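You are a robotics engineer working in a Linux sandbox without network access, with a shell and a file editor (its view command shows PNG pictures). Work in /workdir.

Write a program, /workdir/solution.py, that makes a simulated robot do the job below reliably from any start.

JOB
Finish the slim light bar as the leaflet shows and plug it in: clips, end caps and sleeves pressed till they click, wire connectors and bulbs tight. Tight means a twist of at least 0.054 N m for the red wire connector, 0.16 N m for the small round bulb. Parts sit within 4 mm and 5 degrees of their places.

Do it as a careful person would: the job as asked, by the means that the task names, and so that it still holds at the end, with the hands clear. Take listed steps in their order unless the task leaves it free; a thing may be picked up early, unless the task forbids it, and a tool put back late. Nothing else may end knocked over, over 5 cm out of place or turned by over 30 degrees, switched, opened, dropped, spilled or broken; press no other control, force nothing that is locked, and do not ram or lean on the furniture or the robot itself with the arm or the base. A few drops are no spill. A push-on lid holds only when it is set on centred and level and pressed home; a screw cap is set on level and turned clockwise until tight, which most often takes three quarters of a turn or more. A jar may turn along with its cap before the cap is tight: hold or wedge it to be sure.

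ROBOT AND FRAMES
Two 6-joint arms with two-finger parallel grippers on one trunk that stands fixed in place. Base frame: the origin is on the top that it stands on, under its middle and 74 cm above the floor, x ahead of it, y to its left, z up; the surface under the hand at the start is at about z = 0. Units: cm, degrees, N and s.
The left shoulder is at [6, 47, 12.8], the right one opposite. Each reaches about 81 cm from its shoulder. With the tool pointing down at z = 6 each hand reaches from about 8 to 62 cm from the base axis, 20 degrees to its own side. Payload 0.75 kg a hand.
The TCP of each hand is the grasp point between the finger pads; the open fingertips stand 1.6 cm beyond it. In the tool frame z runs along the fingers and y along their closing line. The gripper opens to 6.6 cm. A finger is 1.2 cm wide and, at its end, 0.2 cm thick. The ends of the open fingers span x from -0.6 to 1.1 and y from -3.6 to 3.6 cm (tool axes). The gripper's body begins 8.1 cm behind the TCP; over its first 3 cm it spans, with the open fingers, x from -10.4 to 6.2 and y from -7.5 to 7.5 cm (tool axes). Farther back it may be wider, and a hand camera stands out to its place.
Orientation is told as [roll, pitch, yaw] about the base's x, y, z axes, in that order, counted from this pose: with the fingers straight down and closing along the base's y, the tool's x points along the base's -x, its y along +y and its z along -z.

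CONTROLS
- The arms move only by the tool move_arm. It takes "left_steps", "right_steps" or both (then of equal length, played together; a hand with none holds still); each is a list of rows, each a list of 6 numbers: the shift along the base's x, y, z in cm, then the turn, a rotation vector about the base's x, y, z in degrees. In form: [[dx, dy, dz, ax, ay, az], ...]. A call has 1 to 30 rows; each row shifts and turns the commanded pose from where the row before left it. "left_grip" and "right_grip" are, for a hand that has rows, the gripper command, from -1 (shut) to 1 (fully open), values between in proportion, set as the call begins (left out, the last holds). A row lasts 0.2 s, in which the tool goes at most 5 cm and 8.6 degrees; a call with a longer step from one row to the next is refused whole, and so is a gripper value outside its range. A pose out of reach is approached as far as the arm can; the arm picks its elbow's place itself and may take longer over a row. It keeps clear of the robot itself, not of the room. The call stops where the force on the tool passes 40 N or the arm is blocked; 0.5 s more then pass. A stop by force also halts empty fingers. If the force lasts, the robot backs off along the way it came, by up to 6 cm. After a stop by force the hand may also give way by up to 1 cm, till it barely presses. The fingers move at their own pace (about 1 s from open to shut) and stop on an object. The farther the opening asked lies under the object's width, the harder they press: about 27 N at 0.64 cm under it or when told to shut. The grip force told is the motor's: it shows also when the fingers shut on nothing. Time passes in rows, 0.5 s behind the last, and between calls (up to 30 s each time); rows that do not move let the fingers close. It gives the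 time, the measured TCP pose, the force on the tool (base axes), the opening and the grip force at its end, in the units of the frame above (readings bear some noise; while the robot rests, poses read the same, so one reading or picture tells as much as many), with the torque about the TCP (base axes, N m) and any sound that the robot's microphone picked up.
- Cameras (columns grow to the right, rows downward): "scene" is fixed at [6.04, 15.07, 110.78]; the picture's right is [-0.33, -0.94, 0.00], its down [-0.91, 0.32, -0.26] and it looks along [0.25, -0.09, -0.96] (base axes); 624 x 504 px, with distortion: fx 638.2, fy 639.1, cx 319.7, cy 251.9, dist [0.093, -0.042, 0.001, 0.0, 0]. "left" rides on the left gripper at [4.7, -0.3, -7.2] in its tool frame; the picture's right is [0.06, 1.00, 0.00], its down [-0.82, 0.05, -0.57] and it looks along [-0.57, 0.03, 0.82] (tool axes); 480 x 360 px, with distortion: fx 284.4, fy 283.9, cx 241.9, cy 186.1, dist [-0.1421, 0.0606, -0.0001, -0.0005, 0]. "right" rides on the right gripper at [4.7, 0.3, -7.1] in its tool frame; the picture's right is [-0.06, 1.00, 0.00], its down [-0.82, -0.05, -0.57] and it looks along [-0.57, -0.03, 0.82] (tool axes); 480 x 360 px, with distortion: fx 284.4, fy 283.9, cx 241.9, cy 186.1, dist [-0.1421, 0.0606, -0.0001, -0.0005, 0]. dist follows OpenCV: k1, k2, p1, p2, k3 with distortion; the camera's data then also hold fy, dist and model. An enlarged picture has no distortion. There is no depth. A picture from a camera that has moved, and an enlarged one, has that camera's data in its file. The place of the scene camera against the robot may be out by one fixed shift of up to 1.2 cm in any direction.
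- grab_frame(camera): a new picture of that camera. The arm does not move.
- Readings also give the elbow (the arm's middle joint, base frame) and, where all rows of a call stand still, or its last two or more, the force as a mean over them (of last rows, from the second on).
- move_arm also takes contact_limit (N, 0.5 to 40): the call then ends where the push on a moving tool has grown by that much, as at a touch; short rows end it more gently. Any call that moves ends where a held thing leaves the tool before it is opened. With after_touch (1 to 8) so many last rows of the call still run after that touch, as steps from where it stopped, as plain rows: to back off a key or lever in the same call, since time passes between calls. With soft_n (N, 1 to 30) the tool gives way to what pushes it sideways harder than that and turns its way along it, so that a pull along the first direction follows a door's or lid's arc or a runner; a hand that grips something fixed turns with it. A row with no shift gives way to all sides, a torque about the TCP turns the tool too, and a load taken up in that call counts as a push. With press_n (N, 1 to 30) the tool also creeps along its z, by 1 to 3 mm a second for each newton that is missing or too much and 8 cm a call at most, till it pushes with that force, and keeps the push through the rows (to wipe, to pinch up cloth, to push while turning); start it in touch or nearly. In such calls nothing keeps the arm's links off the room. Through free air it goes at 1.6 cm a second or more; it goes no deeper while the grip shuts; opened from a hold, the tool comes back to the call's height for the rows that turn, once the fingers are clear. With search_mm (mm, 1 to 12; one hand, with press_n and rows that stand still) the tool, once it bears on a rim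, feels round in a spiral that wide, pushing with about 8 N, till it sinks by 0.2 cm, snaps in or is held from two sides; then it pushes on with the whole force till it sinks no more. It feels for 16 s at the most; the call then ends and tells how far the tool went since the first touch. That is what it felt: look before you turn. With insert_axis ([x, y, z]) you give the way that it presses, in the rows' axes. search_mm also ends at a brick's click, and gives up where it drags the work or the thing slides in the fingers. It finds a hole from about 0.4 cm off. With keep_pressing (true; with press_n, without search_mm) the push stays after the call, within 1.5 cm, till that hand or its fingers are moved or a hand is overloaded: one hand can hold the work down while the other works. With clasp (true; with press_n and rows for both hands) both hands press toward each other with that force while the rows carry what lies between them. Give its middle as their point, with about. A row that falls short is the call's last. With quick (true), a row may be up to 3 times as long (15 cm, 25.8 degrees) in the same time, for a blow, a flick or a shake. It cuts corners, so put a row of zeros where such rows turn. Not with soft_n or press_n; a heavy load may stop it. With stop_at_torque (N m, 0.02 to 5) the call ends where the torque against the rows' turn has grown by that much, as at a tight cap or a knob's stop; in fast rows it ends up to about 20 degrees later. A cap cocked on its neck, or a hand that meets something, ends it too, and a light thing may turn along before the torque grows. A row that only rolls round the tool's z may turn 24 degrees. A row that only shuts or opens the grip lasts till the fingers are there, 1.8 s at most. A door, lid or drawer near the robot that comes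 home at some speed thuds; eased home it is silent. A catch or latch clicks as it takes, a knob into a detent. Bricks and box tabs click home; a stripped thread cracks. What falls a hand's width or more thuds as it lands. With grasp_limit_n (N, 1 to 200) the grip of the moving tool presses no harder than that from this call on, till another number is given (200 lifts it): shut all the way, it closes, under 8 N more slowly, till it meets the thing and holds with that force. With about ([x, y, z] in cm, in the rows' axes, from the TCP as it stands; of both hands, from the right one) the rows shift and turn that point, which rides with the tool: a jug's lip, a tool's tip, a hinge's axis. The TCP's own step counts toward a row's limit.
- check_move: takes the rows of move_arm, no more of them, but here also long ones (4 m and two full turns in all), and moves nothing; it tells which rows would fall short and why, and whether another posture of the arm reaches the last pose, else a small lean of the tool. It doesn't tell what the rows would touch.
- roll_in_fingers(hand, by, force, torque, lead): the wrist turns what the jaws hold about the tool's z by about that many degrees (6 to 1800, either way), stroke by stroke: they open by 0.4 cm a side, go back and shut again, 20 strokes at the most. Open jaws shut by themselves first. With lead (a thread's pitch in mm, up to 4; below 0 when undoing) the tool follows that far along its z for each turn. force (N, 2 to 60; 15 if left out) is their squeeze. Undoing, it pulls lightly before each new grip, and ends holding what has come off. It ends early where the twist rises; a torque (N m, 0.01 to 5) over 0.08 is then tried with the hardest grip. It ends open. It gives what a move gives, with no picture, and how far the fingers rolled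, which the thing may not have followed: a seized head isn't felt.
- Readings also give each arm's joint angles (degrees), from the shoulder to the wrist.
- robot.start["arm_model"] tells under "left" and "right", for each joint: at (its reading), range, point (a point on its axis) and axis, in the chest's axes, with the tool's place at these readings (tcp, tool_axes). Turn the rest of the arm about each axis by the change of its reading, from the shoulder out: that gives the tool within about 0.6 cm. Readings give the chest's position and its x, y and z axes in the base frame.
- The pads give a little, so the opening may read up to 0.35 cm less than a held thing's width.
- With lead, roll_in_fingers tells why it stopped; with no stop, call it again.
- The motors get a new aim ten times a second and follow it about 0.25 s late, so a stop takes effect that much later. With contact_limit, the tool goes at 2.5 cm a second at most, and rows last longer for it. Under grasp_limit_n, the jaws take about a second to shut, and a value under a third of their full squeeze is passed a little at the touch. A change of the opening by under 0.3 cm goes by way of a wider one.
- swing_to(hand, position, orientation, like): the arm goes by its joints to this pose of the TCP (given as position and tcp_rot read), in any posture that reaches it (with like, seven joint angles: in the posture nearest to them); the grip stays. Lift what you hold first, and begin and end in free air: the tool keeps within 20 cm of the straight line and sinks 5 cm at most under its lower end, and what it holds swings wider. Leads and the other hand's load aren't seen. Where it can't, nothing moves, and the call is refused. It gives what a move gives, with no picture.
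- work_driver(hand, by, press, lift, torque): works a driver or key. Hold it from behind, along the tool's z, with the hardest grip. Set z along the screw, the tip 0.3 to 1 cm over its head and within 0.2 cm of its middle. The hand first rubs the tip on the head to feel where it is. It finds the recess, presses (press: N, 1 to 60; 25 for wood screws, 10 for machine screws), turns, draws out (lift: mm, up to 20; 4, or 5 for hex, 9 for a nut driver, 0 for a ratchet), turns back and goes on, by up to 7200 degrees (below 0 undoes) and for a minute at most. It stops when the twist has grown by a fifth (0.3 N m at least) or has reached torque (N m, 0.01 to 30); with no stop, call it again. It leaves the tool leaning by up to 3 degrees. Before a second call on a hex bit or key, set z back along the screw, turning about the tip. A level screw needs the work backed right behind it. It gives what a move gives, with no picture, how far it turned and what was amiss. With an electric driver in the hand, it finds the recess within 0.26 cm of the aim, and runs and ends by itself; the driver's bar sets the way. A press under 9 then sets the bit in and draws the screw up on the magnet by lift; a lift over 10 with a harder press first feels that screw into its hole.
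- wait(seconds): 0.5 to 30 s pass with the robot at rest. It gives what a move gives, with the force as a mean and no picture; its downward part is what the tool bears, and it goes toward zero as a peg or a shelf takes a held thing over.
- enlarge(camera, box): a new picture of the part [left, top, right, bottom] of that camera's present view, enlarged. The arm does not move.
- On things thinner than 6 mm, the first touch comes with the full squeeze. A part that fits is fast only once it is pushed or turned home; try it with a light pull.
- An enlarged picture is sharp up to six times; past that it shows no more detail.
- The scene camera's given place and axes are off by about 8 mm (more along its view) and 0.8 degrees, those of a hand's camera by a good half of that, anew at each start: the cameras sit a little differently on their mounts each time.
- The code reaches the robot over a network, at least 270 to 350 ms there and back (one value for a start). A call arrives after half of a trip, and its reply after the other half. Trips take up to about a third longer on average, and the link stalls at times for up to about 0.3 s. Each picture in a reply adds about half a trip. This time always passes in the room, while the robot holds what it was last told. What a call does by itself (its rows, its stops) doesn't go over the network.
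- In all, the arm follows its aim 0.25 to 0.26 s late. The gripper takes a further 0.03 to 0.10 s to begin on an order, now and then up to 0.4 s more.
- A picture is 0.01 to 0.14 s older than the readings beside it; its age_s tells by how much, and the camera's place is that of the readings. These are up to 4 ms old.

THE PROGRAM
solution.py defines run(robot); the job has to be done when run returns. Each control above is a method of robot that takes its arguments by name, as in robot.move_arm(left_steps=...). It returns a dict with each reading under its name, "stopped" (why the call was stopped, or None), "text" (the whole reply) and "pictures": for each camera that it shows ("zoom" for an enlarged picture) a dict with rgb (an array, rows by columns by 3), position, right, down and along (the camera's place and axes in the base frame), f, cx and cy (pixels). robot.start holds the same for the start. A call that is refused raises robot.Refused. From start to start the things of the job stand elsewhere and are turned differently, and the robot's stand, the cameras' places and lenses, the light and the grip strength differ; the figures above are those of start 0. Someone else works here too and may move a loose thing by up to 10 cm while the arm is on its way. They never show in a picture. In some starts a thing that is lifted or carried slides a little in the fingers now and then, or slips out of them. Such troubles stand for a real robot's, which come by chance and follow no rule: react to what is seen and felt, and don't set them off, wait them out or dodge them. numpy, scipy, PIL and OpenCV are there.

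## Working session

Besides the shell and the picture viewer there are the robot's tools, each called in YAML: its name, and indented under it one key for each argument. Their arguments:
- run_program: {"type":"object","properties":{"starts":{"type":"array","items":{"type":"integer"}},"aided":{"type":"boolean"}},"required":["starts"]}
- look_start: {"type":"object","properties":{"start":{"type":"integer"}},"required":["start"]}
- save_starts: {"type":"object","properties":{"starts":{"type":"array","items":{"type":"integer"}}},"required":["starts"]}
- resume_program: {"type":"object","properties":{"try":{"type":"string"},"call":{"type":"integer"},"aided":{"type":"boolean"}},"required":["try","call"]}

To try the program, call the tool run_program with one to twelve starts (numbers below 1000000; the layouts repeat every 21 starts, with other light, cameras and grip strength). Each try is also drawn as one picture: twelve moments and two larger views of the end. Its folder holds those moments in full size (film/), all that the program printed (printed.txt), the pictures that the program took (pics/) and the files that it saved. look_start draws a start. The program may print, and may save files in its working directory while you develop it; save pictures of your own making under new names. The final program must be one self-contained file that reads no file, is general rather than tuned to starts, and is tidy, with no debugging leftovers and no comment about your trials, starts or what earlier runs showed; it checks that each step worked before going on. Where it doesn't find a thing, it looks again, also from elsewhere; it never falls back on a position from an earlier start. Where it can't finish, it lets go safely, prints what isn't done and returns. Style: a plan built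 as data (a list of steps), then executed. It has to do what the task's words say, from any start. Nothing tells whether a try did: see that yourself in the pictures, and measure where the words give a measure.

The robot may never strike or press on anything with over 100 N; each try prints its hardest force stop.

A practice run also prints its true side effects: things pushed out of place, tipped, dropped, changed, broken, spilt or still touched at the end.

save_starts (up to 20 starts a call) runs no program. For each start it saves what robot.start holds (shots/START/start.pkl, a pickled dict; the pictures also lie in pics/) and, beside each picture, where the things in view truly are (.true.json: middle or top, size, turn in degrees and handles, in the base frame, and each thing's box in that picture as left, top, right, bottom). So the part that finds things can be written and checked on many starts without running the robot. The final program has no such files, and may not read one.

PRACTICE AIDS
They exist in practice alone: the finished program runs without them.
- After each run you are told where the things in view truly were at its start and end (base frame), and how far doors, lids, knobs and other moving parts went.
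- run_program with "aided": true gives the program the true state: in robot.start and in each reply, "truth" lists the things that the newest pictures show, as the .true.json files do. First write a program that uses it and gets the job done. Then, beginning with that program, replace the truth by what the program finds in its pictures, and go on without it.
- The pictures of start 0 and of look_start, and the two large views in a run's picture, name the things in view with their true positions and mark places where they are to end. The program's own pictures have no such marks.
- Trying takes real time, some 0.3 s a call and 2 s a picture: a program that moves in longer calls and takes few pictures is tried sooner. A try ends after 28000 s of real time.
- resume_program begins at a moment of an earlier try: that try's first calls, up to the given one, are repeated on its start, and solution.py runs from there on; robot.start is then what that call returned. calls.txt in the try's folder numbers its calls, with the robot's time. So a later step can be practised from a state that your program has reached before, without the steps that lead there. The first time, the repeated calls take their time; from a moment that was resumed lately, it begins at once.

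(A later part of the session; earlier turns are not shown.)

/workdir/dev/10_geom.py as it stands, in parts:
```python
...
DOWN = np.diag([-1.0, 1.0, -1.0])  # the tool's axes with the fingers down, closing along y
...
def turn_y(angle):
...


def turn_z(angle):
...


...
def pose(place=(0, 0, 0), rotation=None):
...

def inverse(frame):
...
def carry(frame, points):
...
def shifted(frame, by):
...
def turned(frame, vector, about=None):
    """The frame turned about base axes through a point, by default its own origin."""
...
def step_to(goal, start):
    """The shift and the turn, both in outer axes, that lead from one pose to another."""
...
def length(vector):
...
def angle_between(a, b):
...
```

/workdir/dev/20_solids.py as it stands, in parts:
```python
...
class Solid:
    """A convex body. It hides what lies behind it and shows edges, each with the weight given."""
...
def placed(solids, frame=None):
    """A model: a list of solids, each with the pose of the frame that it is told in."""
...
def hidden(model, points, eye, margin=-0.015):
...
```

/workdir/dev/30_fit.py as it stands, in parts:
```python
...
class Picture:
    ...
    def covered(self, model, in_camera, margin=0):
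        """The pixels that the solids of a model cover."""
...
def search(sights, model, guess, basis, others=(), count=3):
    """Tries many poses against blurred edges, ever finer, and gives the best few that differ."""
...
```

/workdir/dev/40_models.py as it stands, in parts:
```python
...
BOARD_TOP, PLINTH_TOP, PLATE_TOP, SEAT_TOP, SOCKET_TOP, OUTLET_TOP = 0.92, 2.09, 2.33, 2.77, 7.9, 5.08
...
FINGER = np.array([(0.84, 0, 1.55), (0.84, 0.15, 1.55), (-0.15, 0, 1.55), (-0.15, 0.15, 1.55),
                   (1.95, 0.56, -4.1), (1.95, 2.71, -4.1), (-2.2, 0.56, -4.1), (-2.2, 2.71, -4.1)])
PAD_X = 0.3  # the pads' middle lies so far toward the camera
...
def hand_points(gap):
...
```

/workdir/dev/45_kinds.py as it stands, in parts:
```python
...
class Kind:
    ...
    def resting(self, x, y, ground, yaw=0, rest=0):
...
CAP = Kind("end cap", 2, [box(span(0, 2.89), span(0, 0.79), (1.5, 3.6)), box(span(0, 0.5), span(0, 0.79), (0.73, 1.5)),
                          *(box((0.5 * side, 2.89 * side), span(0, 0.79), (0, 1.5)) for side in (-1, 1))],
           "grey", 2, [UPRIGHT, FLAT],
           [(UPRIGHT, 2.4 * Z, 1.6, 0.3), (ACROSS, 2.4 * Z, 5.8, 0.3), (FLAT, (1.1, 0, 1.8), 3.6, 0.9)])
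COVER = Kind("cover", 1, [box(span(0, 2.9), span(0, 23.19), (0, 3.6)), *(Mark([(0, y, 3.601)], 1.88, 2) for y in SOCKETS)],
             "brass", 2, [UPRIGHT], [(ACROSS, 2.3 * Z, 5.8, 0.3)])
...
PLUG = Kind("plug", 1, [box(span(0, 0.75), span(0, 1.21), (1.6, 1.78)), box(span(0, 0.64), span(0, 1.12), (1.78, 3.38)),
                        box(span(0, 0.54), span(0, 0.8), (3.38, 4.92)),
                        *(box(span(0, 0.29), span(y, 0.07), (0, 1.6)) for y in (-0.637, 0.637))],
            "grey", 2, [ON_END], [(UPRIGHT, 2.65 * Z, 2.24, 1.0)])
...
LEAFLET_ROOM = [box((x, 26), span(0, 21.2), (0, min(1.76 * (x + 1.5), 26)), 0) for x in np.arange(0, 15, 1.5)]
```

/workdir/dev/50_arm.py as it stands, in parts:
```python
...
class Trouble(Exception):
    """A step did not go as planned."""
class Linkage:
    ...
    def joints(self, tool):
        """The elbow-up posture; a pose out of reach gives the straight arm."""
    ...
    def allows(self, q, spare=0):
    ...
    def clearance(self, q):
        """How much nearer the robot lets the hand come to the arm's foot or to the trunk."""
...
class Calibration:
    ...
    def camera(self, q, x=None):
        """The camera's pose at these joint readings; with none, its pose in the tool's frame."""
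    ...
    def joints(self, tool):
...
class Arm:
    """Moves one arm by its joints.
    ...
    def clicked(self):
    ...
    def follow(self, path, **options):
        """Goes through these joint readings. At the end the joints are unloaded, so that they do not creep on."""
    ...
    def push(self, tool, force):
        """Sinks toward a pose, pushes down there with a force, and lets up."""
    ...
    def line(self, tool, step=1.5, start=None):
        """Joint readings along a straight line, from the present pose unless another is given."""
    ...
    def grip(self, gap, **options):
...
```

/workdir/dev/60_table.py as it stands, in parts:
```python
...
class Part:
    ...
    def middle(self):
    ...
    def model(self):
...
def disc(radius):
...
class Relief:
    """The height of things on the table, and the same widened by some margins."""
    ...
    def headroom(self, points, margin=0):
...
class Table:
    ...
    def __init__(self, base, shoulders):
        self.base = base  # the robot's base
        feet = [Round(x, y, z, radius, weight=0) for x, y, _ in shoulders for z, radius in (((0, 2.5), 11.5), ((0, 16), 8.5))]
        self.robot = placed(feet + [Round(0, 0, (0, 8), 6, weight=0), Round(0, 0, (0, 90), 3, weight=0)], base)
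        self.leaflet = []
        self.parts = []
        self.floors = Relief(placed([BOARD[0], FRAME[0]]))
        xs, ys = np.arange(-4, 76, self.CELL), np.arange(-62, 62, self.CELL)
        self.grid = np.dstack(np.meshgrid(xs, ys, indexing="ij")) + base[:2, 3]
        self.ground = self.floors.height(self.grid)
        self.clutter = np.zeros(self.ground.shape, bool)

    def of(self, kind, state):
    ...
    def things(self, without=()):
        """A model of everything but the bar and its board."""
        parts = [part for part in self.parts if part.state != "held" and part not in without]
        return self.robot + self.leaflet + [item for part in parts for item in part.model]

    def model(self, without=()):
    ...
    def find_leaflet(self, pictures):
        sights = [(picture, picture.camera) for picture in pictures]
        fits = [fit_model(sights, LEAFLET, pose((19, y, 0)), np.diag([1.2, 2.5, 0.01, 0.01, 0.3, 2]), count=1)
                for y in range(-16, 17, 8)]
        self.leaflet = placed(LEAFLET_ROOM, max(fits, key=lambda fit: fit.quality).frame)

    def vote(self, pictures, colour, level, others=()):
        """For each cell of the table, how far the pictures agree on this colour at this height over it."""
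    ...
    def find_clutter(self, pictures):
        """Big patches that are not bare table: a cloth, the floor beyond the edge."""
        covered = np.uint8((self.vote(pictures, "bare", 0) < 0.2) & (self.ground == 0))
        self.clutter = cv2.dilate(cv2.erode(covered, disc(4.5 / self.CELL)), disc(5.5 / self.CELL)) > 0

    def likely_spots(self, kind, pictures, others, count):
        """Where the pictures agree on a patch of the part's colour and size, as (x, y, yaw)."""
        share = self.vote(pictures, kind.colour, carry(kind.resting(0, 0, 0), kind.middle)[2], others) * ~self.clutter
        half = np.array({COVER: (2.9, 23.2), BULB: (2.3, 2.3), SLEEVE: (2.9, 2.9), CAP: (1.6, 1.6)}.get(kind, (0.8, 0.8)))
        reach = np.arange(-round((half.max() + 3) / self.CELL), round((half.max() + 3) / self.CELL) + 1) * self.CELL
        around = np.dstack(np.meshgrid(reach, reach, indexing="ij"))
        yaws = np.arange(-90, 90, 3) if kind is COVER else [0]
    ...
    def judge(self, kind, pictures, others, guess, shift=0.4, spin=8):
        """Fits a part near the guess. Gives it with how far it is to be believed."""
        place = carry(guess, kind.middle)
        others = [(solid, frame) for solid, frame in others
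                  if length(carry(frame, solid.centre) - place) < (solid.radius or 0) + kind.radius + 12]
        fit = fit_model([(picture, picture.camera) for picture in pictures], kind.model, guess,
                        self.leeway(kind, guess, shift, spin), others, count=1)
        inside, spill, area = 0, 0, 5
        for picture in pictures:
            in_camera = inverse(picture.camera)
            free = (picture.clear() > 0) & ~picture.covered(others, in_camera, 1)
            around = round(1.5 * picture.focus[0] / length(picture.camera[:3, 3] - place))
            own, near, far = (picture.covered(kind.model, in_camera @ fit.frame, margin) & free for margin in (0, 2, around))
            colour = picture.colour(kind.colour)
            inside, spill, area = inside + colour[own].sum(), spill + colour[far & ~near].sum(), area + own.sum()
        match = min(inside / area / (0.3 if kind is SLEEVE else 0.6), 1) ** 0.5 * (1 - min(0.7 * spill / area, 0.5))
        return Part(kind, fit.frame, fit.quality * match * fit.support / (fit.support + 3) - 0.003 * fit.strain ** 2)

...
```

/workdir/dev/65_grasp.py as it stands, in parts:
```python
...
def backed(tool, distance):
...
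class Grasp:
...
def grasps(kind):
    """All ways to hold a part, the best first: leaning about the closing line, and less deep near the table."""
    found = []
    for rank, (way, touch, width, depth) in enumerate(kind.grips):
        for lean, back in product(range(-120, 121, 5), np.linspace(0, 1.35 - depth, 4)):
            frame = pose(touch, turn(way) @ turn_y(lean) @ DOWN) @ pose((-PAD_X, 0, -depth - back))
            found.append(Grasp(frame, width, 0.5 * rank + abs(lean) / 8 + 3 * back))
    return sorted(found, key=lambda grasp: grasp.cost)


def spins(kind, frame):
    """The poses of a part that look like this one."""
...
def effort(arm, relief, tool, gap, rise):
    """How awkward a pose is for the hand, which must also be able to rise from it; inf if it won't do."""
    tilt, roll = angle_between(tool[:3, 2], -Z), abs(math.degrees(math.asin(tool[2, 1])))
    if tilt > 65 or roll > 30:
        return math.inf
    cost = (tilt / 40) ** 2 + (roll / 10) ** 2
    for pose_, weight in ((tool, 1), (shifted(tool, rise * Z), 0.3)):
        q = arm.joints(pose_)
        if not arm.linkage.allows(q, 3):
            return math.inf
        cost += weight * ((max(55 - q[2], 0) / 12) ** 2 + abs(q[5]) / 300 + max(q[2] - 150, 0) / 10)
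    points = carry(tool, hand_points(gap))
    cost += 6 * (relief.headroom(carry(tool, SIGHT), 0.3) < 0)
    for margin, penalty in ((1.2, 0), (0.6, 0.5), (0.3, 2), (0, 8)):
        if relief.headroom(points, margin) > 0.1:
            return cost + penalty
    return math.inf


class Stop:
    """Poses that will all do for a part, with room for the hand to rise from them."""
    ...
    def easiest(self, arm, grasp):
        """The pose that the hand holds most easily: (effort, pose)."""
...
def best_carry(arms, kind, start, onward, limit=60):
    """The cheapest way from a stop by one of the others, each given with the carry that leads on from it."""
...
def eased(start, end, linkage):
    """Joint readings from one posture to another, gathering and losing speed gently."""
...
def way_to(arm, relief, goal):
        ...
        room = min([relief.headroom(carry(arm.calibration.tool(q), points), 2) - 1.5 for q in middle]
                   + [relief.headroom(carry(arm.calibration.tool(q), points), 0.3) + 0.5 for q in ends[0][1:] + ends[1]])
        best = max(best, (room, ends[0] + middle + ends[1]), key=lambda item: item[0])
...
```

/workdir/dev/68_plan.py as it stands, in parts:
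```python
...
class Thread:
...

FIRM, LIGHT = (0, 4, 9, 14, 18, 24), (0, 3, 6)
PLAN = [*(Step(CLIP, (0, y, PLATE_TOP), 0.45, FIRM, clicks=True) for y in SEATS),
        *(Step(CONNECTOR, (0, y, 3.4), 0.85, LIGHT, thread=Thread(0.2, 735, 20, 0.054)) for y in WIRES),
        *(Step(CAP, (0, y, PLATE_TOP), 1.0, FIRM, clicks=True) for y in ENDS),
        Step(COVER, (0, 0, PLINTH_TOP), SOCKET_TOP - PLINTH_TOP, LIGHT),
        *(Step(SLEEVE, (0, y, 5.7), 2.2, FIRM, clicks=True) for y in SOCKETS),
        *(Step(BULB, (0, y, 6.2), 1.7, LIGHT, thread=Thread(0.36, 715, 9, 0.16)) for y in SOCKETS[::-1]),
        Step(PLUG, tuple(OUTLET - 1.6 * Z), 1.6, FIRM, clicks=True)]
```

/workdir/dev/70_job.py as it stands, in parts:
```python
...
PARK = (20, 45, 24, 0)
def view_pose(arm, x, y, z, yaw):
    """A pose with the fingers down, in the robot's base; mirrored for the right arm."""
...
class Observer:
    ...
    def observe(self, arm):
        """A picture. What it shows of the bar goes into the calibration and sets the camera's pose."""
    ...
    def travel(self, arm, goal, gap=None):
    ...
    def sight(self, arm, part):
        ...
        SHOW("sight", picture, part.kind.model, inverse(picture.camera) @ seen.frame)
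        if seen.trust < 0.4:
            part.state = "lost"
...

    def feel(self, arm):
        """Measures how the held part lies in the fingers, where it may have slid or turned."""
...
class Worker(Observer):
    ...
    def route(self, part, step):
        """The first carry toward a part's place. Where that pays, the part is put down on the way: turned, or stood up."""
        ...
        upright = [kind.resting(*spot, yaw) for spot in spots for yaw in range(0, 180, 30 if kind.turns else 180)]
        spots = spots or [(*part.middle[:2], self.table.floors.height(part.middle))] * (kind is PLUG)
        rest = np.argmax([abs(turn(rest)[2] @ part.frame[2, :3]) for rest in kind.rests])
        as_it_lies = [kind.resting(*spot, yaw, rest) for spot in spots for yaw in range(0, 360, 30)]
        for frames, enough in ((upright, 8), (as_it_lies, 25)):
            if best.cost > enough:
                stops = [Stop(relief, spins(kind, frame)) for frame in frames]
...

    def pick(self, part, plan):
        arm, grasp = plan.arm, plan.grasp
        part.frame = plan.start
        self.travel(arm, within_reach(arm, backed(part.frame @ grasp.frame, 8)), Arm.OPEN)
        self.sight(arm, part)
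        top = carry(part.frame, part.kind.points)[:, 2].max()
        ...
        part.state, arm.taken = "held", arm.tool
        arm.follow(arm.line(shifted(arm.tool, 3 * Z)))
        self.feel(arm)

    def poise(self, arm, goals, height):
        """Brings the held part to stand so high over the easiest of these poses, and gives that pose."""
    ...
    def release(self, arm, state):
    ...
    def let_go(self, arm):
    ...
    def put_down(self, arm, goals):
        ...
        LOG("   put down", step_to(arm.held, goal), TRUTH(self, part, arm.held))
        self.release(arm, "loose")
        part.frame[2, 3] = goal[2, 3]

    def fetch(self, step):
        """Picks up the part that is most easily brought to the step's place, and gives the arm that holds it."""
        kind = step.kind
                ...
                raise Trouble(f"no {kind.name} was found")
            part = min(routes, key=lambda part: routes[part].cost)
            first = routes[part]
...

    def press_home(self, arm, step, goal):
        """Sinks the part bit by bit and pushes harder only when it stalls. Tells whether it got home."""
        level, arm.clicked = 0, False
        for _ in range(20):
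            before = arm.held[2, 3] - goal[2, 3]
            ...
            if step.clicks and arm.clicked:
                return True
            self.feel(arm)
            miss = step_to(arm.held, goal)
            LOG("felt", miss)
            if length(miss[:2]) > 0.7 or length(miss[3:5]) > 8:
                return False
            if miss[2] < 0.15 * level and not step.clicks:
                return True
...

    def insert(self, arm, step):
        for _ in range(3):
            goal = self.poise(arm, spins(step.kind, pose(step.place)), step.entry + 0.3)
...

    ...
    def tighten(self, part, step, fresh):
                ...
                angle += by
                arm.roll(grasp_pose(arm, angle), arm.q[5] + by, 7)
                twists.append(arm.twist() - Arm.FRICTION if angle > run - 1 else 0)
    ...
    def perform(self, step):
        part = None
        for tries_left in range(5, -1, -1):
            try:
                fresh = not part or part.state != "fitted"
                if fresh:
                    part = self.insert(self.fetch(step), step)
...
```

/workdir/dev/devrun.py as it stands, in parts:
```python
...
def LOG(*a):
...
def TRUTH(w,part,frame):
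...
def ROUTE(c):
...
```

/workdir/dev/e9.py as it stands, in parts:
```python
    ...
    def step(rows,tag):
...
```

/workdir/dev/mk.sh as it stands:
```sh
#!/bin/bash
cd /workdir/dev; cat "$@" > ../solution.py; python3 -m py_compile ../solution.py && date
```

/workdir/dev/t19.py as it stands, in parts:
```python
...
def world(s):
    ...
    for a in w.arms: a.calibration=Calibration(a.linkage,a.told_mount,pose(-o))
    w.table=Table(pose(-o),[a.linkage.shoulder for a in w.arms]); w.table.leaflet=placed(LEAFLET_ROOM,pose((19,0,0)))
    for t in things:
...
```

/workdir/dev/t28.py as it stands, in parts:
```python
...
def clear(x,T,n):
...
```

```bash
cd /workdir/dev; cat > ed.py <<'E'
def sub(f,a,b):
    s=open(f).read(); assert s.count(a)==1,(f,s.count(a),a); open(f,'w').write(s.replace(a,b))
E
python3 - <<'E'
exec(open('ed.py').read())
# table
sub('60_table.py','''        self.leaflet = []
''','''        self.fixtures = []  # a model of the leaflet and of heaps
''')
sub('60_table.py','self.robot + self.leaflet + [','self.robot + self.fixtures + [')
sub('60_table.py','        self.leaflet = placed(LEAFLET_ROOM','        self.fixtures += placed(LEAFLET_ROOM')
sub('60_table.py','''disc(5.5 / self.CELL)) > 0
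''','''disc(5.5 / self.CELL)) > 0
        cloth = np.uint8(self.clutter & (self.vote(pictures, "yellow", 4) > 0.4))
        count, patches = cv2.connectedComponents(cv2.morphologyEx(cloth, cv2.MORPH_CLOSE, disc(1 / self.CELL)))
        for cells in (self.grid[patches == patch] for patch in range(1, count)):
            if len(cells) * self.CELL ** 2 > 50:
                rim = cells[ConvexHull(cells).vertices]
                self.fixtures += placed([Solid([(x, y, z) for x, y in rim for z in (0, 7)], 0)])
''')
sub('60_table.py','''            free = (picture.clear() > 0) & ~picture.covered(others, in_camera, 1)
            around = round(1.5 * picture.focus[0] / length(picture.camera[:3, 3] - place))
            own, near, far = (picture.covered(kind.model, in_camera @ fit.frame, margin) & free for margin in (0, 2, around))
''','''            around = round(1.5 * picture.focus[0] / length(eye - place))
            own, near, far = (picture.covered(kind.model, in_camera @ fit.frame, margin) & (picture.clear() > 0)
                              for margin in (0, 2, around))
            nearer = [item for item in others if hidden([item], carry(fit.frame, kind.points), eye, -0.1).any()]
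            own, far = own & ~picture.covered(nearer, in_camera, 1), far & ~picture.covered(others, in_camera, 1)
''')
sub('60_table.py','''            in_camera = inverse(picture.camera)
            around''','''            in_camera, eye = inverse(picture.camera), picture.camera[:3, 3]
            around''')
# grasp
sub('65_grasp.py','''    points = carry(tool, hand_points(gap))
''','''    room = arm.linkage.clearance(arm.joints(tool))
    if room < 0.3:
        return math.inf
    cost += 4 * max(2 - room, 0) + 8 * sum(length(step_to(tool, bad) / (3, 3, 3, 25, 25, 25)) < 1 for bad in arm.shunned)
    points = carry(tool, hand_points(gap))
''')
sub('65_grasp.py','''    for pose_, weight in ((tool, 1), (shifted(tool, rise * Z), 0.3)):
        q = arm.joints(pose_)
''','''    for weight, height in ((0.3, rise), (1, 0)):
        q = arm.joints(shifted(tool, height * Z))
''')
sub('65_grasp.py','arm.linkage.clearance(arm.joints(tool))','arm.linkage.clearance(q)')
sub('65_grasp.py','''                   + [relief.headroom(carry(arm.calibration.tool(q), points), 0.3)''','''                   + [arm.linkage.clearance(q) - 0.2 for q in middle]
                   + [relief.headroom(carry(arm.calibration.tool(q), points), 0.3)''')
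# plan
sub('68_plan.py','(0, 4, 9, 14, 18, 24), (0, 3, 6)','(0, 4, 9, 14, 18, 24), (0, 0, 3, 6)')
sub('68_plan.py','Thread(0.36, 715, 9, 0.16)','Thread(0.36, 715, 16, 0.16)')
# job
sub('70_job.py','if seen.trust < 0.4:','if seen.trust < 0.3:')
sub('70_job.py','''        spots = spots or [(*part.middle[:2], self.table.floors.height(part.middle))] * (kind is PLUG)
''','''        if kind is PLUG:  # its cord keeps it near
            spots = [(*spot, BOARD_TOP) for spot in (part.middle[:2], (-10.5, -26))]
''')
sub('70_job.py','''        part.frame = plan.start
''','''        part.frame = plan.start
        arm.shunned.append(part.frame @ grasp.frame)  # till this has worked
''')
sub('70_job.py','''        arm.follow(arm.line(shifted(arm.tool, 3 * Z)))
        self.feel(arm)
''','''        arm.follow(arm.line(shifted(arm.tool, 3 * Z)))
        self.feel(arm)
        arm.shunned.pop()
''')
sub('70_job.py','''key=lambda part: routes[part].cost)''','''key=lambda part: (length((part.middle - step.place)[:2]) > kind.radius + 1, routes[part].cost))''')
sub('70_job.py','''        level, arm.clicked = 0, False
''','''        level, arm.sounds = 0, []
''')
sub('70_job.py','''                return True
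            self.feel(arm)
''','''                return True
            if False in arm.sounds and not step.clicks:
                raise Trouble(f"the {step.kind.name} has pushed a latch open")
            self.feel(arm)
''')
sub('70_job.py','if miss[2] < 0.15 * level and not step.clicks:','if miss[2] < 0.05 * step.pushes[level] and not step.clicks:')
sub('70_job.py','''    def insert(self, arm, step):
''','''    def confirm(self, arm, goal):
        """Pushes on past the click and opens the fingers; again and harder if the latch lets go at that."""
        for force in (9, 14, 18):
            arm.grip(0)
            arm.push(shifted(goal, -0.15 * Z) @ inverse(arm.hold), force)
            LOG("confirm", force, step_to(arm.held, goal), arm.gap, arm.sounds, TRUTH(self, arm.part, arm.held))
            arm.grip(min(arm.gap + 1.2, Arm.OPEN))
            if arm.clicked:
                return
        raise Trouble(f"the {arm.part.kind.name} does not stay latched")

    def press_on(self, part):
        """Presses a fitted part with the shut fingertips. Tells whether it clicked."""
        tips = Grasp(pose(part.kind.points[:, 2].max() * Z, DOWN) @ pose((-PAD_X, 0, -FINGER[0, 2])), 0)
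        stop = Stop(Relief(self.table.model([part])), [turned(part.frame, yaw * Z) for yaw in range(0, 360, 30)])
        arm = min(self.arms, key=lambda arm: stop.easiest(arm, tips)[0])
        tool = stop.easiest(arm, tips)[1] @ tips.frame
        self.travel(arm, backed(tool, 3), 0)
        for height in (1.2, 0.4):
            self.observe(arm)
            arm.follow(arm.line(backed(tool, height), 0.5))
        arm.sounds = []
        arm.push(backed(tool, -0.1), 9)
        LOG("press on", step_to(arm.tool, tool), arm.sounds)
        self.let_go(arm)
        return arm.clicked

    def insert(self, arm, step):
''')
sub('70_job.py','''                self.release(arm, "loose")
                if step.clicks and not arm.clicked:
                    raise Trouble(f"the {step.kind.name} sprang out again")
                part.frame, part.state = goal, "fitted"
''','''                if step.clicks:
                    self.confirm(arm, goal)
                self.release(arm, "fitted")
                part.frame = goal
''')
sub('70_job.py','arm.q[5] + by, 7)','arm.q[5] + by, 7 if angle < 360 else 3)')
sub('70_job.py','''        part = None
        for tries_left''','''        part = None
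        for arm in self.arms:
            arm.shunned, arm.sounds = [], []
        for tries_left''')
sub('70_job.py','''                fresh = not part or part.state != "fitted"
''','''                if step.kind is COVER and any(False in arm.sounds for arm in self.arms):
                    for cap in self.table.of(CAP, "fitted"):
                        self.press_on(cap)
                    for arm in self.arms:
                        arm.sounds = []
                fresh = not part or part.state != "fitted"
''')
sub('t19.py','w.table.leaflet=','w.table.fixtures=')
E
cat > t31.py <<'E'
exec(open('t19.py').read().split("if __name__")[0])
for s in map(int,sys.argv[1:]):
    w,o=world(s); W=w.table; W.parts=[Part(PLUG,PLUG.resting(-12.15,-31.9,0.92,-90),1)]+[Part(st.kind,pose(st.place),1,'fitted') for st in PLAN[:-1]]
    W.fixtures+=placed([Solid([(x,y,z) for x,y in((-6,-45.5),(-16,-54),(-10,-66),(4,-62),(4,-52)) for z in(0,7)],0)])
    p=W.parts[0]; print(p.frame[:3,2]); t0=time.time(); c=w.route(p,PLAN[-1]); print(s,o,ROUTE(c),'%.0fs'%(time.time()-t0))
    while c and c.arm:
        for F in(c.start,c.end):
            T=F@c.grasp.frame; q=c.arm.joints(T); print('    ',carry(F,PLUG.middle),'rear',F[:3,2],'tool z',T[:3,2],'q',q.round(),'clear %.1f'%c.arm.linkage.clearance(q))
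        c=c.after
E
for s in 1 2 4 10; do python3 t31.py $s & done; wait
```

```text
[ 0. -1.  0.]
10 [35.8  3.5  0. ] R40u(10) 0s
     [-12.15 -31.9    1.67] rear [ 0. -1.  0.] tool z [-0.    0.77 -0.64] q [   9.   -1.  157.   78.   51. -148.] clear 3.5
     [  0.4  -31.82   6.44] rear [0. 0. 1.] tool z [-0.64  0.   -0.77] q [ 23.  32.  84.  15. 102.  21.] clear 22.2
[ 0. -1.  0.]
4 [35.8 -1.5  0. ] R55u(11) 0s
     [-12.15 -31.9    1.67] rear [ 0. -1.  0.] tool z [-0.    0.57 -0.82] q [   6.  -11.  155.   53.   46. -125.] clear 2.0
     [  0.4  -31.82   6.44] rear [0. 0. 1.] tool z [-0.82  0.   -0.57] q [ 16.  39.  80.  14. 114.  15.] clear 20.8
[ 0. -1.  0.]
2 [35.8 -6.5  0. ] R85u+R30u(23) 3s
     [-12.15 -31.9    1.67] rear [ 0. -1.  0.] tool z [-0.    0.09 -1.  ] q [ 23. -16. 150.   7.  45. -72.] clear 2.0
     [-10.5  -26.     1.67] rear [-0.87  0.5   0.  ] tool z [ 0.08 -0.04 -1.  ] q [ 40.  -8. 141.  -7.  45.  74.] clear 6.1
     [-10.5  -26.     1.67] rear [-0.87  0.5   0.  ] tool z [ 0.75 -0.43 -0.5 ] q [ 81.  14. 145. -60.  69. 159.] clear 3.1
     [  0.4  -31.82   6.44] rear [0. 0. 1.] tool z [-0.5   0.   -0.87] q [ 12.  20. 100.   6.  90.  10.] clear 18.9
[ 0. -1.  0.]
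1 [30.8 -6.5  0. ] INF 4s
```

```bash
cd /workdir/dev; cat > e18.py <<'E'
def run(robot):
    a=Arm(robot,'right'); b=Arm(robot,'left'); K=a.linkage
    b.follow(eased(b.q,b.linkage.joints(view_pose(b,*PARK)),b.linkage))
    a.follow(eased(a.q,K.joints(pose((24,-32,16),turn_z(90)@DOWN)),K))
    F=PLUG.resting(18.65,-38.4,0.92,-90)
    for gap in(6.6,3.4,0):
        a.grip(gap)
        for dz in(0,-0.6):
          for flip in(0,180):
            o=''
            for lean in range(-150,151,10):
                T=F@pose(rotation=turn_z(flip))@pose((0,0,2.65+dz),turn_y(lean)@DOWN)@pose((-PAD_X,0,-1.2)); q=K.joints(T)
                if angle_between(T[:3,2],-Z)>62: continue
                if not K.allows(q,-5): o+=' %d:lim'%lean; continue
                P=[a.aim,backed(T,6),T]; rows=[step_to(x,c).tolist() for c,x in zip(P,P[1:])]
                t=robot.check_move(right_steps=rows)['text']; m=re.search(r'short by ([\d.]+)',t)
                o+=' %d:%s(%.1f)'%(lean,'ok' if not m else 'X'+m[1],K.clearance(q))
            print(gap,dz,flip,o)
E
./mk.sh [0-9]*.py devrun.py e18.py
```

```text
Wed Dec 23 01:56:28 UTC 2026
```

run_program:
  starts: [1]
  aided: true

```text
start 1: the program ran to its end; ended at 60 s after 161 calls; force stops 0; side effects: none; picture: runs/039_start1/film.png
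truly, at the start (base frame, cm): brass cover middle [22.0, 0.2, 2.7], turned -89.0 degrees; yellow cord clip middle [17.0, 28.1, 1.9], turned -55.0 degrees; red wire connector middle [3.5, 34.0, 1.2], turned -35.0 degrees; black end cap middle [39.2, 33.7, 1.8], turned -32.0 degrees; yellow cord clip middle [29.0, 26.7, 1.9], turned 134.0 degrees; red wire connector middle [38.4, 1.1, 2.1], turned 79.0 degrees; black end cap middle [43.2, -50.5, 0.8], turned -92.0 degrees; brass sleeve middle [40.8, -11.9, 2.0], turned -90.0 degrees; small round bulb middle [53.4, 22.1, 4.0], turned -179.0 degrees; brass sleeve middle [40.8, -20.2, 2.0], turned -90.0 degrees; small round bulb middle [38.5, 24.5, 4.9], turned -117.0 degrees; brass sleeve middle [40.8, -28.5, 2.0], turned -90.0 degrees; small round bulb middle [44.6, 4.6, 4.9], turned -70.0 degrees; brass sleeve middle [40.8, -36.8, 2.0], turned -90.0 degrees; small round bulb middle [40.8, -4.3, 4.9], turned -90.0 degrees; light bar plug middle [18.6, -37.9, 1.7], turned 180.0 degrees
truly, at the end (base frame, cm): brass cover middle [22.0, 0.2, 2.7], turned -89.0 degrees; yellow cord clip middle [17.0, 28.1, 1.9], turned -55.0 degrees; red wire connector middle [3.5, 34.0, 1.2], turned -35.0 degrees; black end cap middle [39.2, 33.7, 1.8], turned -32.0 degrees; yellow cord clip middle [29.0, 26.7, 1.9], turned 134.0 degrees; red wire connector middle [38.4, 1.1, 2.1], turned 79.0 degrees; black end cap middle [43.2, -50.5, 0.8], turned -92.0 degrees; brass sleeve middle [40.8, -11.9, 2.0], turned -90.0 degrees; small round bulb middle [53.4, 22.1, 4.0], turned -179.0 degrees; brass sleeve middle [40.8, -20.2, 2.0], turned -90.0 degrees; small round bulb middle [38.5, 24.5, 4.9], turned -117.0 degrees; brass sleeve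 middle [40.8, -28.5, 2.0], turned -90.0 degrees; small round bulb middle [44.6, 4.6, 4.9], turned -70.0 degrees; brass sleeve middle [40.8, -36.8, 2.0], turned -90.0 degrees; small round bulb middle [40.8, -4.3, 4.9], turned -90.0 degrees; light bar plug middle [18.6, -37.9, 1.7], turned 180.0 degrees
   follow  [ 4.1 -2.7  3.1]
   follow  [5.5 5.9 3.2]
6.6 0 0  -150:ok(0.8) -140:ok(0.6) -130:ok(0.3) -120:X2.1(0.0) -110:X2.5(-0.3) -100:X3.0(-0.6) -90:X3.6(-1.3) -80:X4.4(-2.2) -70:X5.4(-3.2) -60:X6.4(-4.1) -50:X7.3(-4.9) -40:X8.3(-5.7) -30:X9.3(-6.3)
6.6 0 180  30:X5.7(-6.1) 40:X4.5(-5.4) 50:X3.4(-4.6) 60:X2.5(-3.7) 70:X1.5(-2.8) 80:X0.6(-1.8) 90:X5.4(-0.9) 100:X3.3(-0.5) 110:X1.2(-0.2) 120:ok(0.2) 130:ok(0.4) 140:ok(0.7) 150:ok(0.9)
6.6 -0.6 0  -150:ok(1.3) -140:ok(1.1) -130:ok(0.8) -120:X2.0(0.5) -110:X2.4(0.2) -100:X2.9(-0.2) -90:X3.5(-0.9) -80:X4.2(-1.9) -70:X5.1(-2.9) -60:X6.1(-3.8) -50:X7.1(-4.7) -40:X8.0(-5.5) -30:X9.0(-6.2)
6.6 -0.6 180  30:X5.4(-6.0) 40:X4.3(-5.2) 50:X3.2(-4.4) 60:X2.1(-3.4) 70:X1.2(-2.5) 80:X6.1(-1.5) 90:X4.4(-0.6) 100:X1.9(-0.1) 110:ok(0.3) 120:ok(0.6) 130:ok(0.9) 140:ok(1.1) 150:ok(1.4)
3.4 0 0  -150:ok(0.8) -140:ok(0.6) -130:ok(0.3) -120:X2.1(0.0) -110:X2.5(-0.3) -100:X3.0(-0.6) -90:X3.6(-1.3) -80:X4.4(-2.2) -70:X5.4(-3.2) -60:X6.4(-4.1) -50:X7.3(-4.9) -40:X8.3(-5.7) -30:X9.3(-6.3)
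3.4 0 180  30:X4.5(-6.1) 40:X3.3(-5.4) 50:X2.2(-4.6) 60:X1.2(-3.7) 70:X6.1(-2.8) 80:X4.9(-1.8) 90:X3.2(-0.9) 100:X1.3(-0.5) 110:ok(-0.2) 120:ok(0.2) 130:ok(0.4) 140:ok(0.7) 150:ok(0.9)
3.4 -0.6 0  -150:ok(1.3) -140:ok(1.1) -130:ok(0.8) -120:X2.0(0.5) -110:X2.4(0.2) -100:X2.9(-0.2) -90:X3.5(-0.9) -80:X4.2(-1.9) -70:X5.1(-2.9) -60:X6.1(-3.8) -50:X7.1(-4.7) -40:X8.0(-5.5) -30:X9.0(-6.2)
3.4 -0.6 180  30:X4.3(-6.0) 40:X3.2(-5.2) 50:X2.0(-4.4) 60:X1.0(-3.4) 70:X6.0(-2.5) 80:X4.3(-1.5) 90:X2.2(-0.6) 100:X0.5(-0.1) 110:ok(0.3) 120:ok(0.6) 130:ok(0.9) 140:ok(1.1) 150:ok(1.4)
0 0 0  -150:ok(0.8) -140:ok(0.6) -130:ok(0.3) -120:X2.1(0.0) -110:X2.5(-0.3) -100:X3.0(-0.6) -90:X3.6(-1.3) -80:X4.4(-2.2) -70:X5.4(-3.2) -60:X6.4(-4.1) -50:X7.3(-4.9) -40:X8.3(-5.7) -30:X9.3(-6.3)
0 0 180  30:X3.2(-6.1) 40:X1.6(-5.4) 50:X6.0(-4.6) 60:X5.1(-3.7) 70:X3.5(-2.8) 80:X1.9(-1.8) 90:ok(-0.9) 100:ok(-0.5) 110:ok(-0.2) 120:ok(0.2) 130:ok(0.4) 140:ok(0.7) 150:ok(0.9)
0 -0.6 0  -150:ok(1.3) -140:ok(1.1) -130:ok(0.8) -120:X2.0(0.5) -110:X2.4(0.2) -100:X2.9(-0.2) -90:X3.5(-0.9) -80:X4.2(-1.9) -70:X5.1(-2.9) -60:X6.1(-3.8) -50:X7.1(-4.7) -40:X8.0(-5.5) -30:X9.0(-6.2)
0 -0.6 180  30:X3.2(-6.0) 40:X1.7(-5.2) 50:X0.4(-4.4) 60:X4.9(-3.4) 70:X3.1(-2.5) 80:X1.5(-1.5) 90:ok(-0.6) 100:ok(-0.1) 110:ok(0.3) 120:ok(0.6) 130:ok(0.9) 140:ok(1.1) 150:ok(1.4)
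```

```bash
cd /workdir/dev; cat > t32.py <<'E'
exec(open('t19.py').read().split("if __name__")[0])
w,o=world(1); W=w.table; W.parts=[Part(PLUG,PLUG.resting(-12.15,-31.9,0.92,-90),1)]+[Part(st.kind,pose(st.place),1,'fitted') for st in PLAN[:-1]]
p=W.parts[0]; rel=Relief(W.model([p])); a=w.arms[1]
for g in grasps(PLUG):
    e=Stop(rel,spins(PLUG,p.frame)).easiest(a,g)
    if e[0]<99: print('start',angle_between(g.frame[:3,2],-Z),g.cost,e[0])
for spot in((-12.15,-31.9),(-10.5,-26),(-10,-22),(-12,-20),(-8,-30)):
  o=[]
  for yaw in range(0,360,30):
    F=PLUG.resting(*spot,.92,yaw); c=best_carry(w.arms,PLUG,Stop(rel,spins(PLUG,F)),[(Stop(rel,spins(PLUG,pose(PLAN[-1].place)),2.6),None)]); o.append('%d:%s'%(yaw,ROUTE(c)))
  print(spot,' '.join(o))
E
python3 t32.py
```

```text
(-12.15, -31.9) 0:INF 30:INF 60:INF 90:INF 120:INF 150:INF 180:INF 210:INF 240:INF 270:INF 300:INF 330:INF
(-10.5, -26) 0:INF 30:INF 60:INF 90:R45u(12) 120:R35u(8) 150:R60u(13) 180:R60u(20) 210:INF 240:INF 270:R60u(20) 300:R60u(14) 330:R60u(12)
(-10, -22) 0:INF 30:INF 60:INF 90:INF 120:R35u(8) 150:R30u(8) 180:R40u(10) 210:R60u(12) 240:R60u(12) 270:R45u(11) 300:R60u(19) 330:INF
(-12, -20) 0:INF 30:INF 60:INF 90:R55u(11) 120:R35u(8) 150:R30u(8) 180:R30u(8) 210:R55u(12) 240:R60u(13) 270:R55u(12) 300:R50u(10) 330:INF
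(-8, -30) 0:R60u(13) 30:INF 60:INF 90:R60u(19) 120:R35u(8) 150:R60u(18) 180:INF 210:INF 240:INF 270:R60u(20) 300:INF 330:R60u(19)
```

```bash
cd /workdir/dev; python3 - <<'E'
exec(open('ed.py').read())
sub('65_grasp.py','range(-120, 121, 5)','range(-150, 151, 5)')
sub('70_job.py','''        if kind is PLUG:  # its cord keeps it near
            spots = [(*spot, BOARD_TOP) for spot in (part.middle[:2], (-10.5, -26))]
''','''        if kind is PLUG:  # its cord keeps it beside the outlet
            spots = [(-11, y, BOARD_TOP) for y in (-26, -21)]
''')
sub('70_job.py','''        for frames, enough in ((upright, 8), (as_it_lies, 25)):
''','''        near = [frame for frame in as_it_lies if angle_between(frame[:3, 2], part.frame[:3, 2]) < 65]
        for frames, enough in ((upright, 8), (near, 25), (as_it_lies, 55)):
''')
E
for s in 1 2 4 10; do python3 t31.py $s & done; wait; for g in "0 1 2 3 4" "5 6 7 8 9" "10 11 12 13 14" "15 16 17 18 19"; do python3 t19.py $g & done | sort -n; wait; python3 t12.py 1 9 & python3 t12.py 16 19 & python3 t12.py 0 6; wait
```

```text
[ 0. -1.  0.]
10 [35.8  3.5  0. ] R40u(10) 0s
     [-12.15 -31.9    1.67] rear [ 0. -1.  0.] tool z [-0.    0.77 -0.64] q [   9.   -1.  157.   78.   51. -148.] clear 3.5
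     [  0.4  -31.82   6.44] rear [0. 0. 1.] tool z [-0.64  0.   -0.77] q [ 23.  32.  84.  15. 102.  21.] clear 22.2
[ 0. -1.  0.]
4 [35.8 -1.5  0. ] R55u(11) 0s
     [-12.15 -31.9    1.67] rear [ 0. -1.  0.] tool z [-0.    0.57 -0.82] q [   6.  -11.  155.   53.   46. -125.] clear 2.0
     [  0.4  -31.82   6.44] rear [0. 0. 1.] tool z [-0.82  0.   -0.57] q [ 16.  39.  80.  14. 114.  15.] clear 20.8
[ 0. -1.  0.]
1 [30.8 -6.5  0. ] R125u+R55u(40) 2s
     [-12.15 -31.9    1.67] rear [ 0. -1.  0.] tool z [-0.   -0.57 -0.82] q [ 59.   1. 142. -18.  69. -19.] clear 0.3
     [-11.   -21.     1.67] rear [ 0.5  -0.87  0.  ] tool z [ 0.29 -0.5  -0.82] q [ 76.  11. 128. -25.  71. -29.] clear 8.1
     [-11.   -21.     1.67] rear [ 0.5  -0.87  0.  ] tool z [-0.29  0.5  -0.82] q [  26.   -4.  147.   47.   51. -130.] clear 4.0
     [  0.4  -31.82   6.44] rear [0. 0. 1.] tool z [-0.82  0.   -0.57] q [ 11.  29.  98.  10. 107.  10.] clear 14.8
[ 0. -1.  0.]
2 [35.8 -6.5  0. ] R85u+R35u(25) 2s
     [-12.15 -31.9    1.67] rear [ 0. -1.  0.] tool z [-0.    0.09 -1.  ] q [ 23. -16. 150.   7.  45. -72.] clear 2.0
     [-11.   -21.     1.67] rear [-0. -1.  0.] tool z [-0.    0.09 -1.  ] q [ 44.  -3. 136.   5.  44. -49.] clear 9.8
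     [-11.   -21.     1.67] rear [-0. -1.  0.] tool z [ 0.    0.82 -0.57] q [   8.    5.  155.   83.   55. -155.] clear 4.5
     [  0.4  -31.82   6.44] rear [0. 0. 1.] tool z [-0.57  0.   -0.82] q [12. 23. 96.  7. 95. 10.] clear 19.1
0 [35.8 -1.5] cli:L5u(2) cli:L0+R0(6) con:L0(0) con:R15u(4) end:L0(1) end:none cov:R0(1) sle:R0+L0(5) sle:R10d(2) sle:R0(0) sle:R0(0) bul:L0+R0(4) bul:L25d(4) bul:L0(0) bul:L0(0) plu:R55u(11) 82s
1 [30.8 -6.5] cli:L10d(3) cli:L0+R0(5) con:L15u(10) con:R10u(13) end:L0(1) end:R35u(11) cov:R0(2) sle:R20u(5) sle:R0(0) sle:R0(0) sle:R0(1) bul:R0(0) bul:R25d(4) bul:L0(1) bul:L0(0) plu:R115u+R55u(38) 85s
2 [35.8 -6.5] cli:L15u(5) cli:L0+R0(5) con:L0(0) con:L0+R0(5) end:L0(1) end:R0(1) cov:R0(1) sle:R25u(5) sle:R0(1) sle:R0(0) sle:R0(1) bul:R10d(2) bul:L35d(6) bul:L10d(1) bul:L0(0) plu:R80u+R35u(24) 55s
3 [35.8  8.5] cli:L0(1) cli:L0+R0(5) con:L0(0) con:L5u(2) end:L0(0) end:none cov:L0(1) sle:L10u(2) sle:L25d(7) sle:R10d(2) sle:R0(0) bul:L25d(5) bul:L0(0) bul:L0(0) bul:L0(0) plu:R35u(9) 48s
4 [35.8 -1.5] cli:L5d(2) cli:L10u+R0(6) con:L0(0) con:none end:L0(0) end:R0(1) cov:R0(1) sle:R0+L0(5) sle:R10d(2) sle:R0(0) sle:R0(0) bul:L0+R0(4) bul:L25d(4) bul:L0(0) bul:L30u(6) plu:R55u(11) 49s
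5 [35.8 -1.5] cli:L5d(2) cli:L0+R0(6) con:L0(0) con:none end:L0(0) end:R0(1) cov:R0(1) sle:R0+L0(5) sle:R10d(3) sle:R0(0) sle:R0(1) bul:R20d(3) bul:L25d(4) bul:L0(0) bul:L40u(9) plu:R55u(11) 82s
6 [35.8 -1.5] cli:L5d(2) cli:L0+R0(5) con:L0(0) con:L5u+R0(6) end:L65d(18) end:none cov:R0(1) sle:R0+L0(5) sle:R10d(2) sle:R5u(2) sle:none bul:R20d(3) bul:L25d(4) bul:L0(0) bul:L0(0) plu:R55u(11) 74s
7 [35.8  8.5] cli:L0(2) cli:INF con:L0(0) con:L10u(2) end:L0(1) end:R0(3) cov:L0(1) sle:R0+L0(5) sle:L10u(5) sle:R10d(2) sle:R0(0) bul:L25d(5) bul:L0(0) bul:L0(0) bul:L0(1) plu:R35u(9) 60s
8 [35.8 -1.5] cli:L5d(2) cli:L0+R0(6) con:L0(0) con:L0+R0(5) end:L0(1) end:R0(2) cov:R0(1) sle:R0+L0(5) sle:R10d(3) sle:R0(0) sle:R5d(1) bul:R20d(3) bul:L25d(4) bul:L0(0) bul:L0(0) plu:R55u(11) 56s
9 [35.8 -1.5] cli:L5d(2) cli:L5u+R0(6) con:L0(0) con:L0+R0(4) end:R90+L35u(18) end:L90+R35u(30) cov:R0(1) sle:R0+L0(5) sle:R10d(2) sle:R0(0) sle:R0(1) bul:R20d(3) bul:L25d(4) bul:L0(0) bul:L0(0) plu:R55u(11) 60s
10 [35.8  3.5] cli:L0(1) cli:none con:L0(0) con:L20d(4) end:L0(1) end:R0(0) cov:L0(1) sle:R0+L0(5) sle:R25d(4) sle:R0(0) sle:R15d(3) bul:R30d(5) bul:L10d(2) bul:L0(0) bul:L0(0) plu:R35u(9) 81s
11 [35.8  8.5] cli:L0(1) cli:L5u+R0(7) con:L0(1) con:L15u(9) end:L0(0) end:R0(1) cov:L0(1) sle:L5u(4) sle:L25d(7) sle:R10d(2) sle:R0(0) bul:L25d(5) bul:L0(0) bul:L0(0) bul:L0(0) plu:R35u(9) 82s
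12 [35.8  8.5] cli:L0(1) cli:L0+R0(6) con:L0(0) con:L10u(2) end:L0(0) end:R0(1) cov:L0(1) sle:L10u(4) sle:L25d(7) sle:R10d(2) sle:R0(0) bul:L25d(5) bul:L0(0) bul:L0(0) bul:L5d(1) plu:R35u(9) 60s
13 [35.8 -1.5] cli:L5d(2) cli:L0+R0(5) con:L0(1) con:L0+R0(7) end:L10u(3) end:R0(1) cov:R0(2) sle:R0+L0(5) sle:R10u(3) sle:R0(0) sle:R0(0) bul:L0+R0(4) bul:L25d(4) bul:L0(0) bul:L0(0) plu:R55u(11) 54s
14 [35.8  3.5] cli:L0(1) cli:none con:L0(0) con:L20d(7) end:L0(1) end:R10u(7) cov:L0(1) sle:R0+L0(5) sle:R25d(4) sle:R0(0) sle:R0(0) bul:L40d(7) bul:L10d(2) bul:L0(0) bul:L0(0) plu:R35u(9) 48s
15 [35.8  3.5] cli:L0(1) cli:L0+R0(6) con:L0(0) con:L20d(5) end:L0(0) end:none cov:L0(2) sle:L15u(4) sle:R25d(5) sle:R0(0) sle:R0(2) bul:L40d(7) bul:L10d(2) bul:L0(0) bul:L10u(2) plu:R35u(9) 85s
16 [35.8 -1.5] cli:L5d(2) cli:L75d+R35u(27) con:L0(0) con:L0+R0(4) end:L0(0) end:R0(1) cov:R0(1) sle:R0+L0(5) sle:R10d(2) sle:R0(1) sle:R0(2) bul:R20d(3) bul:L25d(4) bul:L0(0) bul:L30u(6) plu:R55u(11) 99s
17 [35.8 -6.5] cli:L15u(5) cli:L0+R0(5) con:L0(0) con:L0+R0(13) end:L0(1) end:R0(1) cov:R0(1) sle:R25u(6) sle:R0(1) sle:R0(0) sle:R0(1) bul:R10d(2) bul:L35d(6) bul:L10d(1) bul:L10d(2) plu:R80u+R35u(24) 54s
18 [35.8 -1.5] cli:L5d(2) cli:L0+R0(6) con:L0(0) con:L10d+R0(8) end:L0(0) end:R5d(2) cov:R0(1) sle:R0+L0(5) sle:R10d(2) sle:R0(0) sle:R0(1) bul:R20d(3) bul:L25d(4) bul:L0(0) bul:L0(0) plu:R55u(11) 51s
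19 [35.8 -1.5] cli:L5d(2) cli:L75d+R35u(26) con:L0(0) con:L15u+R0(7) end:L0(0) end:R0(1) cov:R0(1) sle:R0+L0(5) sle:R10d(2) sle:R0(0) sle:R0(1) bul:R20d(3) bul:L25d(4) bul:L0(0) bul:L5d(1) plu:R55u(11) 47s
1: leaf 5.4s | over 0.93 [1s] | bulb 0.76 0.73 0.63 0.59 [5s] | eeve 0.78(d0.3 T0/0) 0.69 0.66 0.59 [1s] | plug 0.55 0.34(X 8,40) 0.26(X 10,-44) [7s] |  cap 0.71 0.62(d0.3 T90/90) [5s] | clip 0.71 0.65 [6s] | ctor 0.85 0.78 [3s]
0: leaf 6.1s | over 0.88 [1s] | bulb 0.74 0.66 0.65 0.51 0.13(X -38,41) 0.10(X -10,-34) 0.10(X -5,59) 0.08(X -12,58) [11s] | eeve 0.83 0.80 0.79 0.78 [2s] | plug 0.65 [2s] |  cap 0.66 0.58 [5s] | clip 0.80 0.72 [5s] | ctor 0.86 0.82 [4s]
16: leaf 5.1s | over 0.92 [2s] | bulb 0.74 0.66 0.66 0.43(X 12,41) 0.24(X -9,-34) 0.20(X 3,37) 0.19(X 15,-45) 0.08(X -14,58) [11s] | eeve 0.77(d0.3 T0/0) 0.75(d0.3 T0/0) 0.75(d0.5 T13/15) 0.72 [1s] | plug 0.62 0.34(X 12,37) 0.24(X 3,37) [5s] |  cap 0.58 0.52(X -11,-23) 0.50(d0.3 T0/0) 0.39(X 11,39) 0.14(X -8,24) [16s] | clip 0.72 0.70 [10s] | ctor 0.83 0.74 [4s]
      eeve13 T0 tr0.68 d[ 0.   -0.12 -0.03] a0 riv0.00; eeve1 T0 tr0.60 d[-0.05  0.14 -0.02] a1 riv0.00; plug13 T90 tr0.53 d[-0.01 -0.13 -0.02] a1 riv0.51;  cap1 T90 tr0.77 d[ 0.06  0.04 -0.02] a7 riv0.52;  cap13 T90 tr0.60 d[-0.1   0.08  0.01] a7 riv0.58
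       cap1 T13 tr0.65 d[-0.16  0.25 -0.43] a11 riv0.38;  cap13 T13 tr0.60 d[-0.03  0.01 -0.16] a3 riv0.46; bulb1 T83 tr0.41 d[ 0.45  1.31 -0.07] a140 riv0.90; bulb13 T83 tr0.42 d[ 0.5   1.25 -0.08] a134 riv0.91; eeve1 T15 tr0.41 d[ 0.19 -0.58 -0.49] a23 riv0.00; eeve13 T15 tr0.57 d[ 0.02 -0.01 -0.15] a1 riv0.00;  cap1 T0 tr0.00 d[-28.2   21.49   0.94] a1 riv0.00;  cap13 T0 tr0.00 d[-28.2   21.49   0.94] a1 riv0.00
9: leaf 4.8s | over 0.89 [2s] | bulb 0.78 0.76 0.75 0.68 [7s] | eeve 0.72(d0.4 T0/0) 0.70 0.70(d0.4 T0/0) 0.59 [2s] | plug 0.55 [3s] |  cap 0.80 0.54(d0.3 T104/105) 0.36(X -2,-29) 0.30(X -11,-24) [17s] | clip 0.81 0.75 [7s] | ctor 0.84 0.79 [3s]
19: leaf 5.0s | over 0.90 [2s] | bulb 0.68 0.68 0.67 0.65 [7s] | eeve 0.78(d0.4 T0/0) 0.75(d0.4 T0/0) 0.70 0.63(d0.3 T0/0) [2s] | plug 0.61 0.22(X -8,44) 0.15(X -10,40) [5s] |  cap 0.61 0.54(d0.4 T13/15) 0.33(X -10,-24) 0.23(X -8,-36) [14s] | clip 0.75 0.70 [7s] | ctor 0.81 0.80 [3s]
      eeve1 T0 tr0.67 d[ 0.1 -0.1  0. ] a1 riv0.00; eeve13 T0 tr0.63 d[ 0.1  -0.11 -0.01] a1 riv0.00
      clip1 T90 tr0.59 d[-0.02 -0.    0.03] a0 riv0.87; clip13 T90 tr0.60 d[-0.02  0.    0.03] a0 riv0.96;  cap1 T0 tr0.45 d[ 0.12 -0.14  0.03] a1 riv0.68; eeve1 T0 tr0.78 d[ 0.01  0.04 -0.25] a0 riv0.00; eeve13 T0 tr0.74 d[-0.03  0.07 -0.37] a1 riv0.00; eeve13 T0 tr0.63 d[-0.07 -0.1   0.01] a0 riv0.00;  cap1 T15 tr0.45 d[-0.46 -0.2  -0.19] a21 riv0.76;  cap13 T15 tr0.51 d[ 0.09 -0.03 -0.31] a2 riv0.48Traceback (most recent call last):
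  File "/workdir/dev/t12.py", line 24, in <module>
    k=[k for k in KINDS if k.name==NAME.get(p.kind,p.kind)][0]; me=min([q for q in W.parts if q.kind is k],key=lambda q:length(q.middle-p.c))
      ~~~~~~~~~~~~~~~~~~~~~~~~~~~~~~~~~~~~~~~~~~~~~~~~~~~~~^^^
IndexError: list index out of range
```

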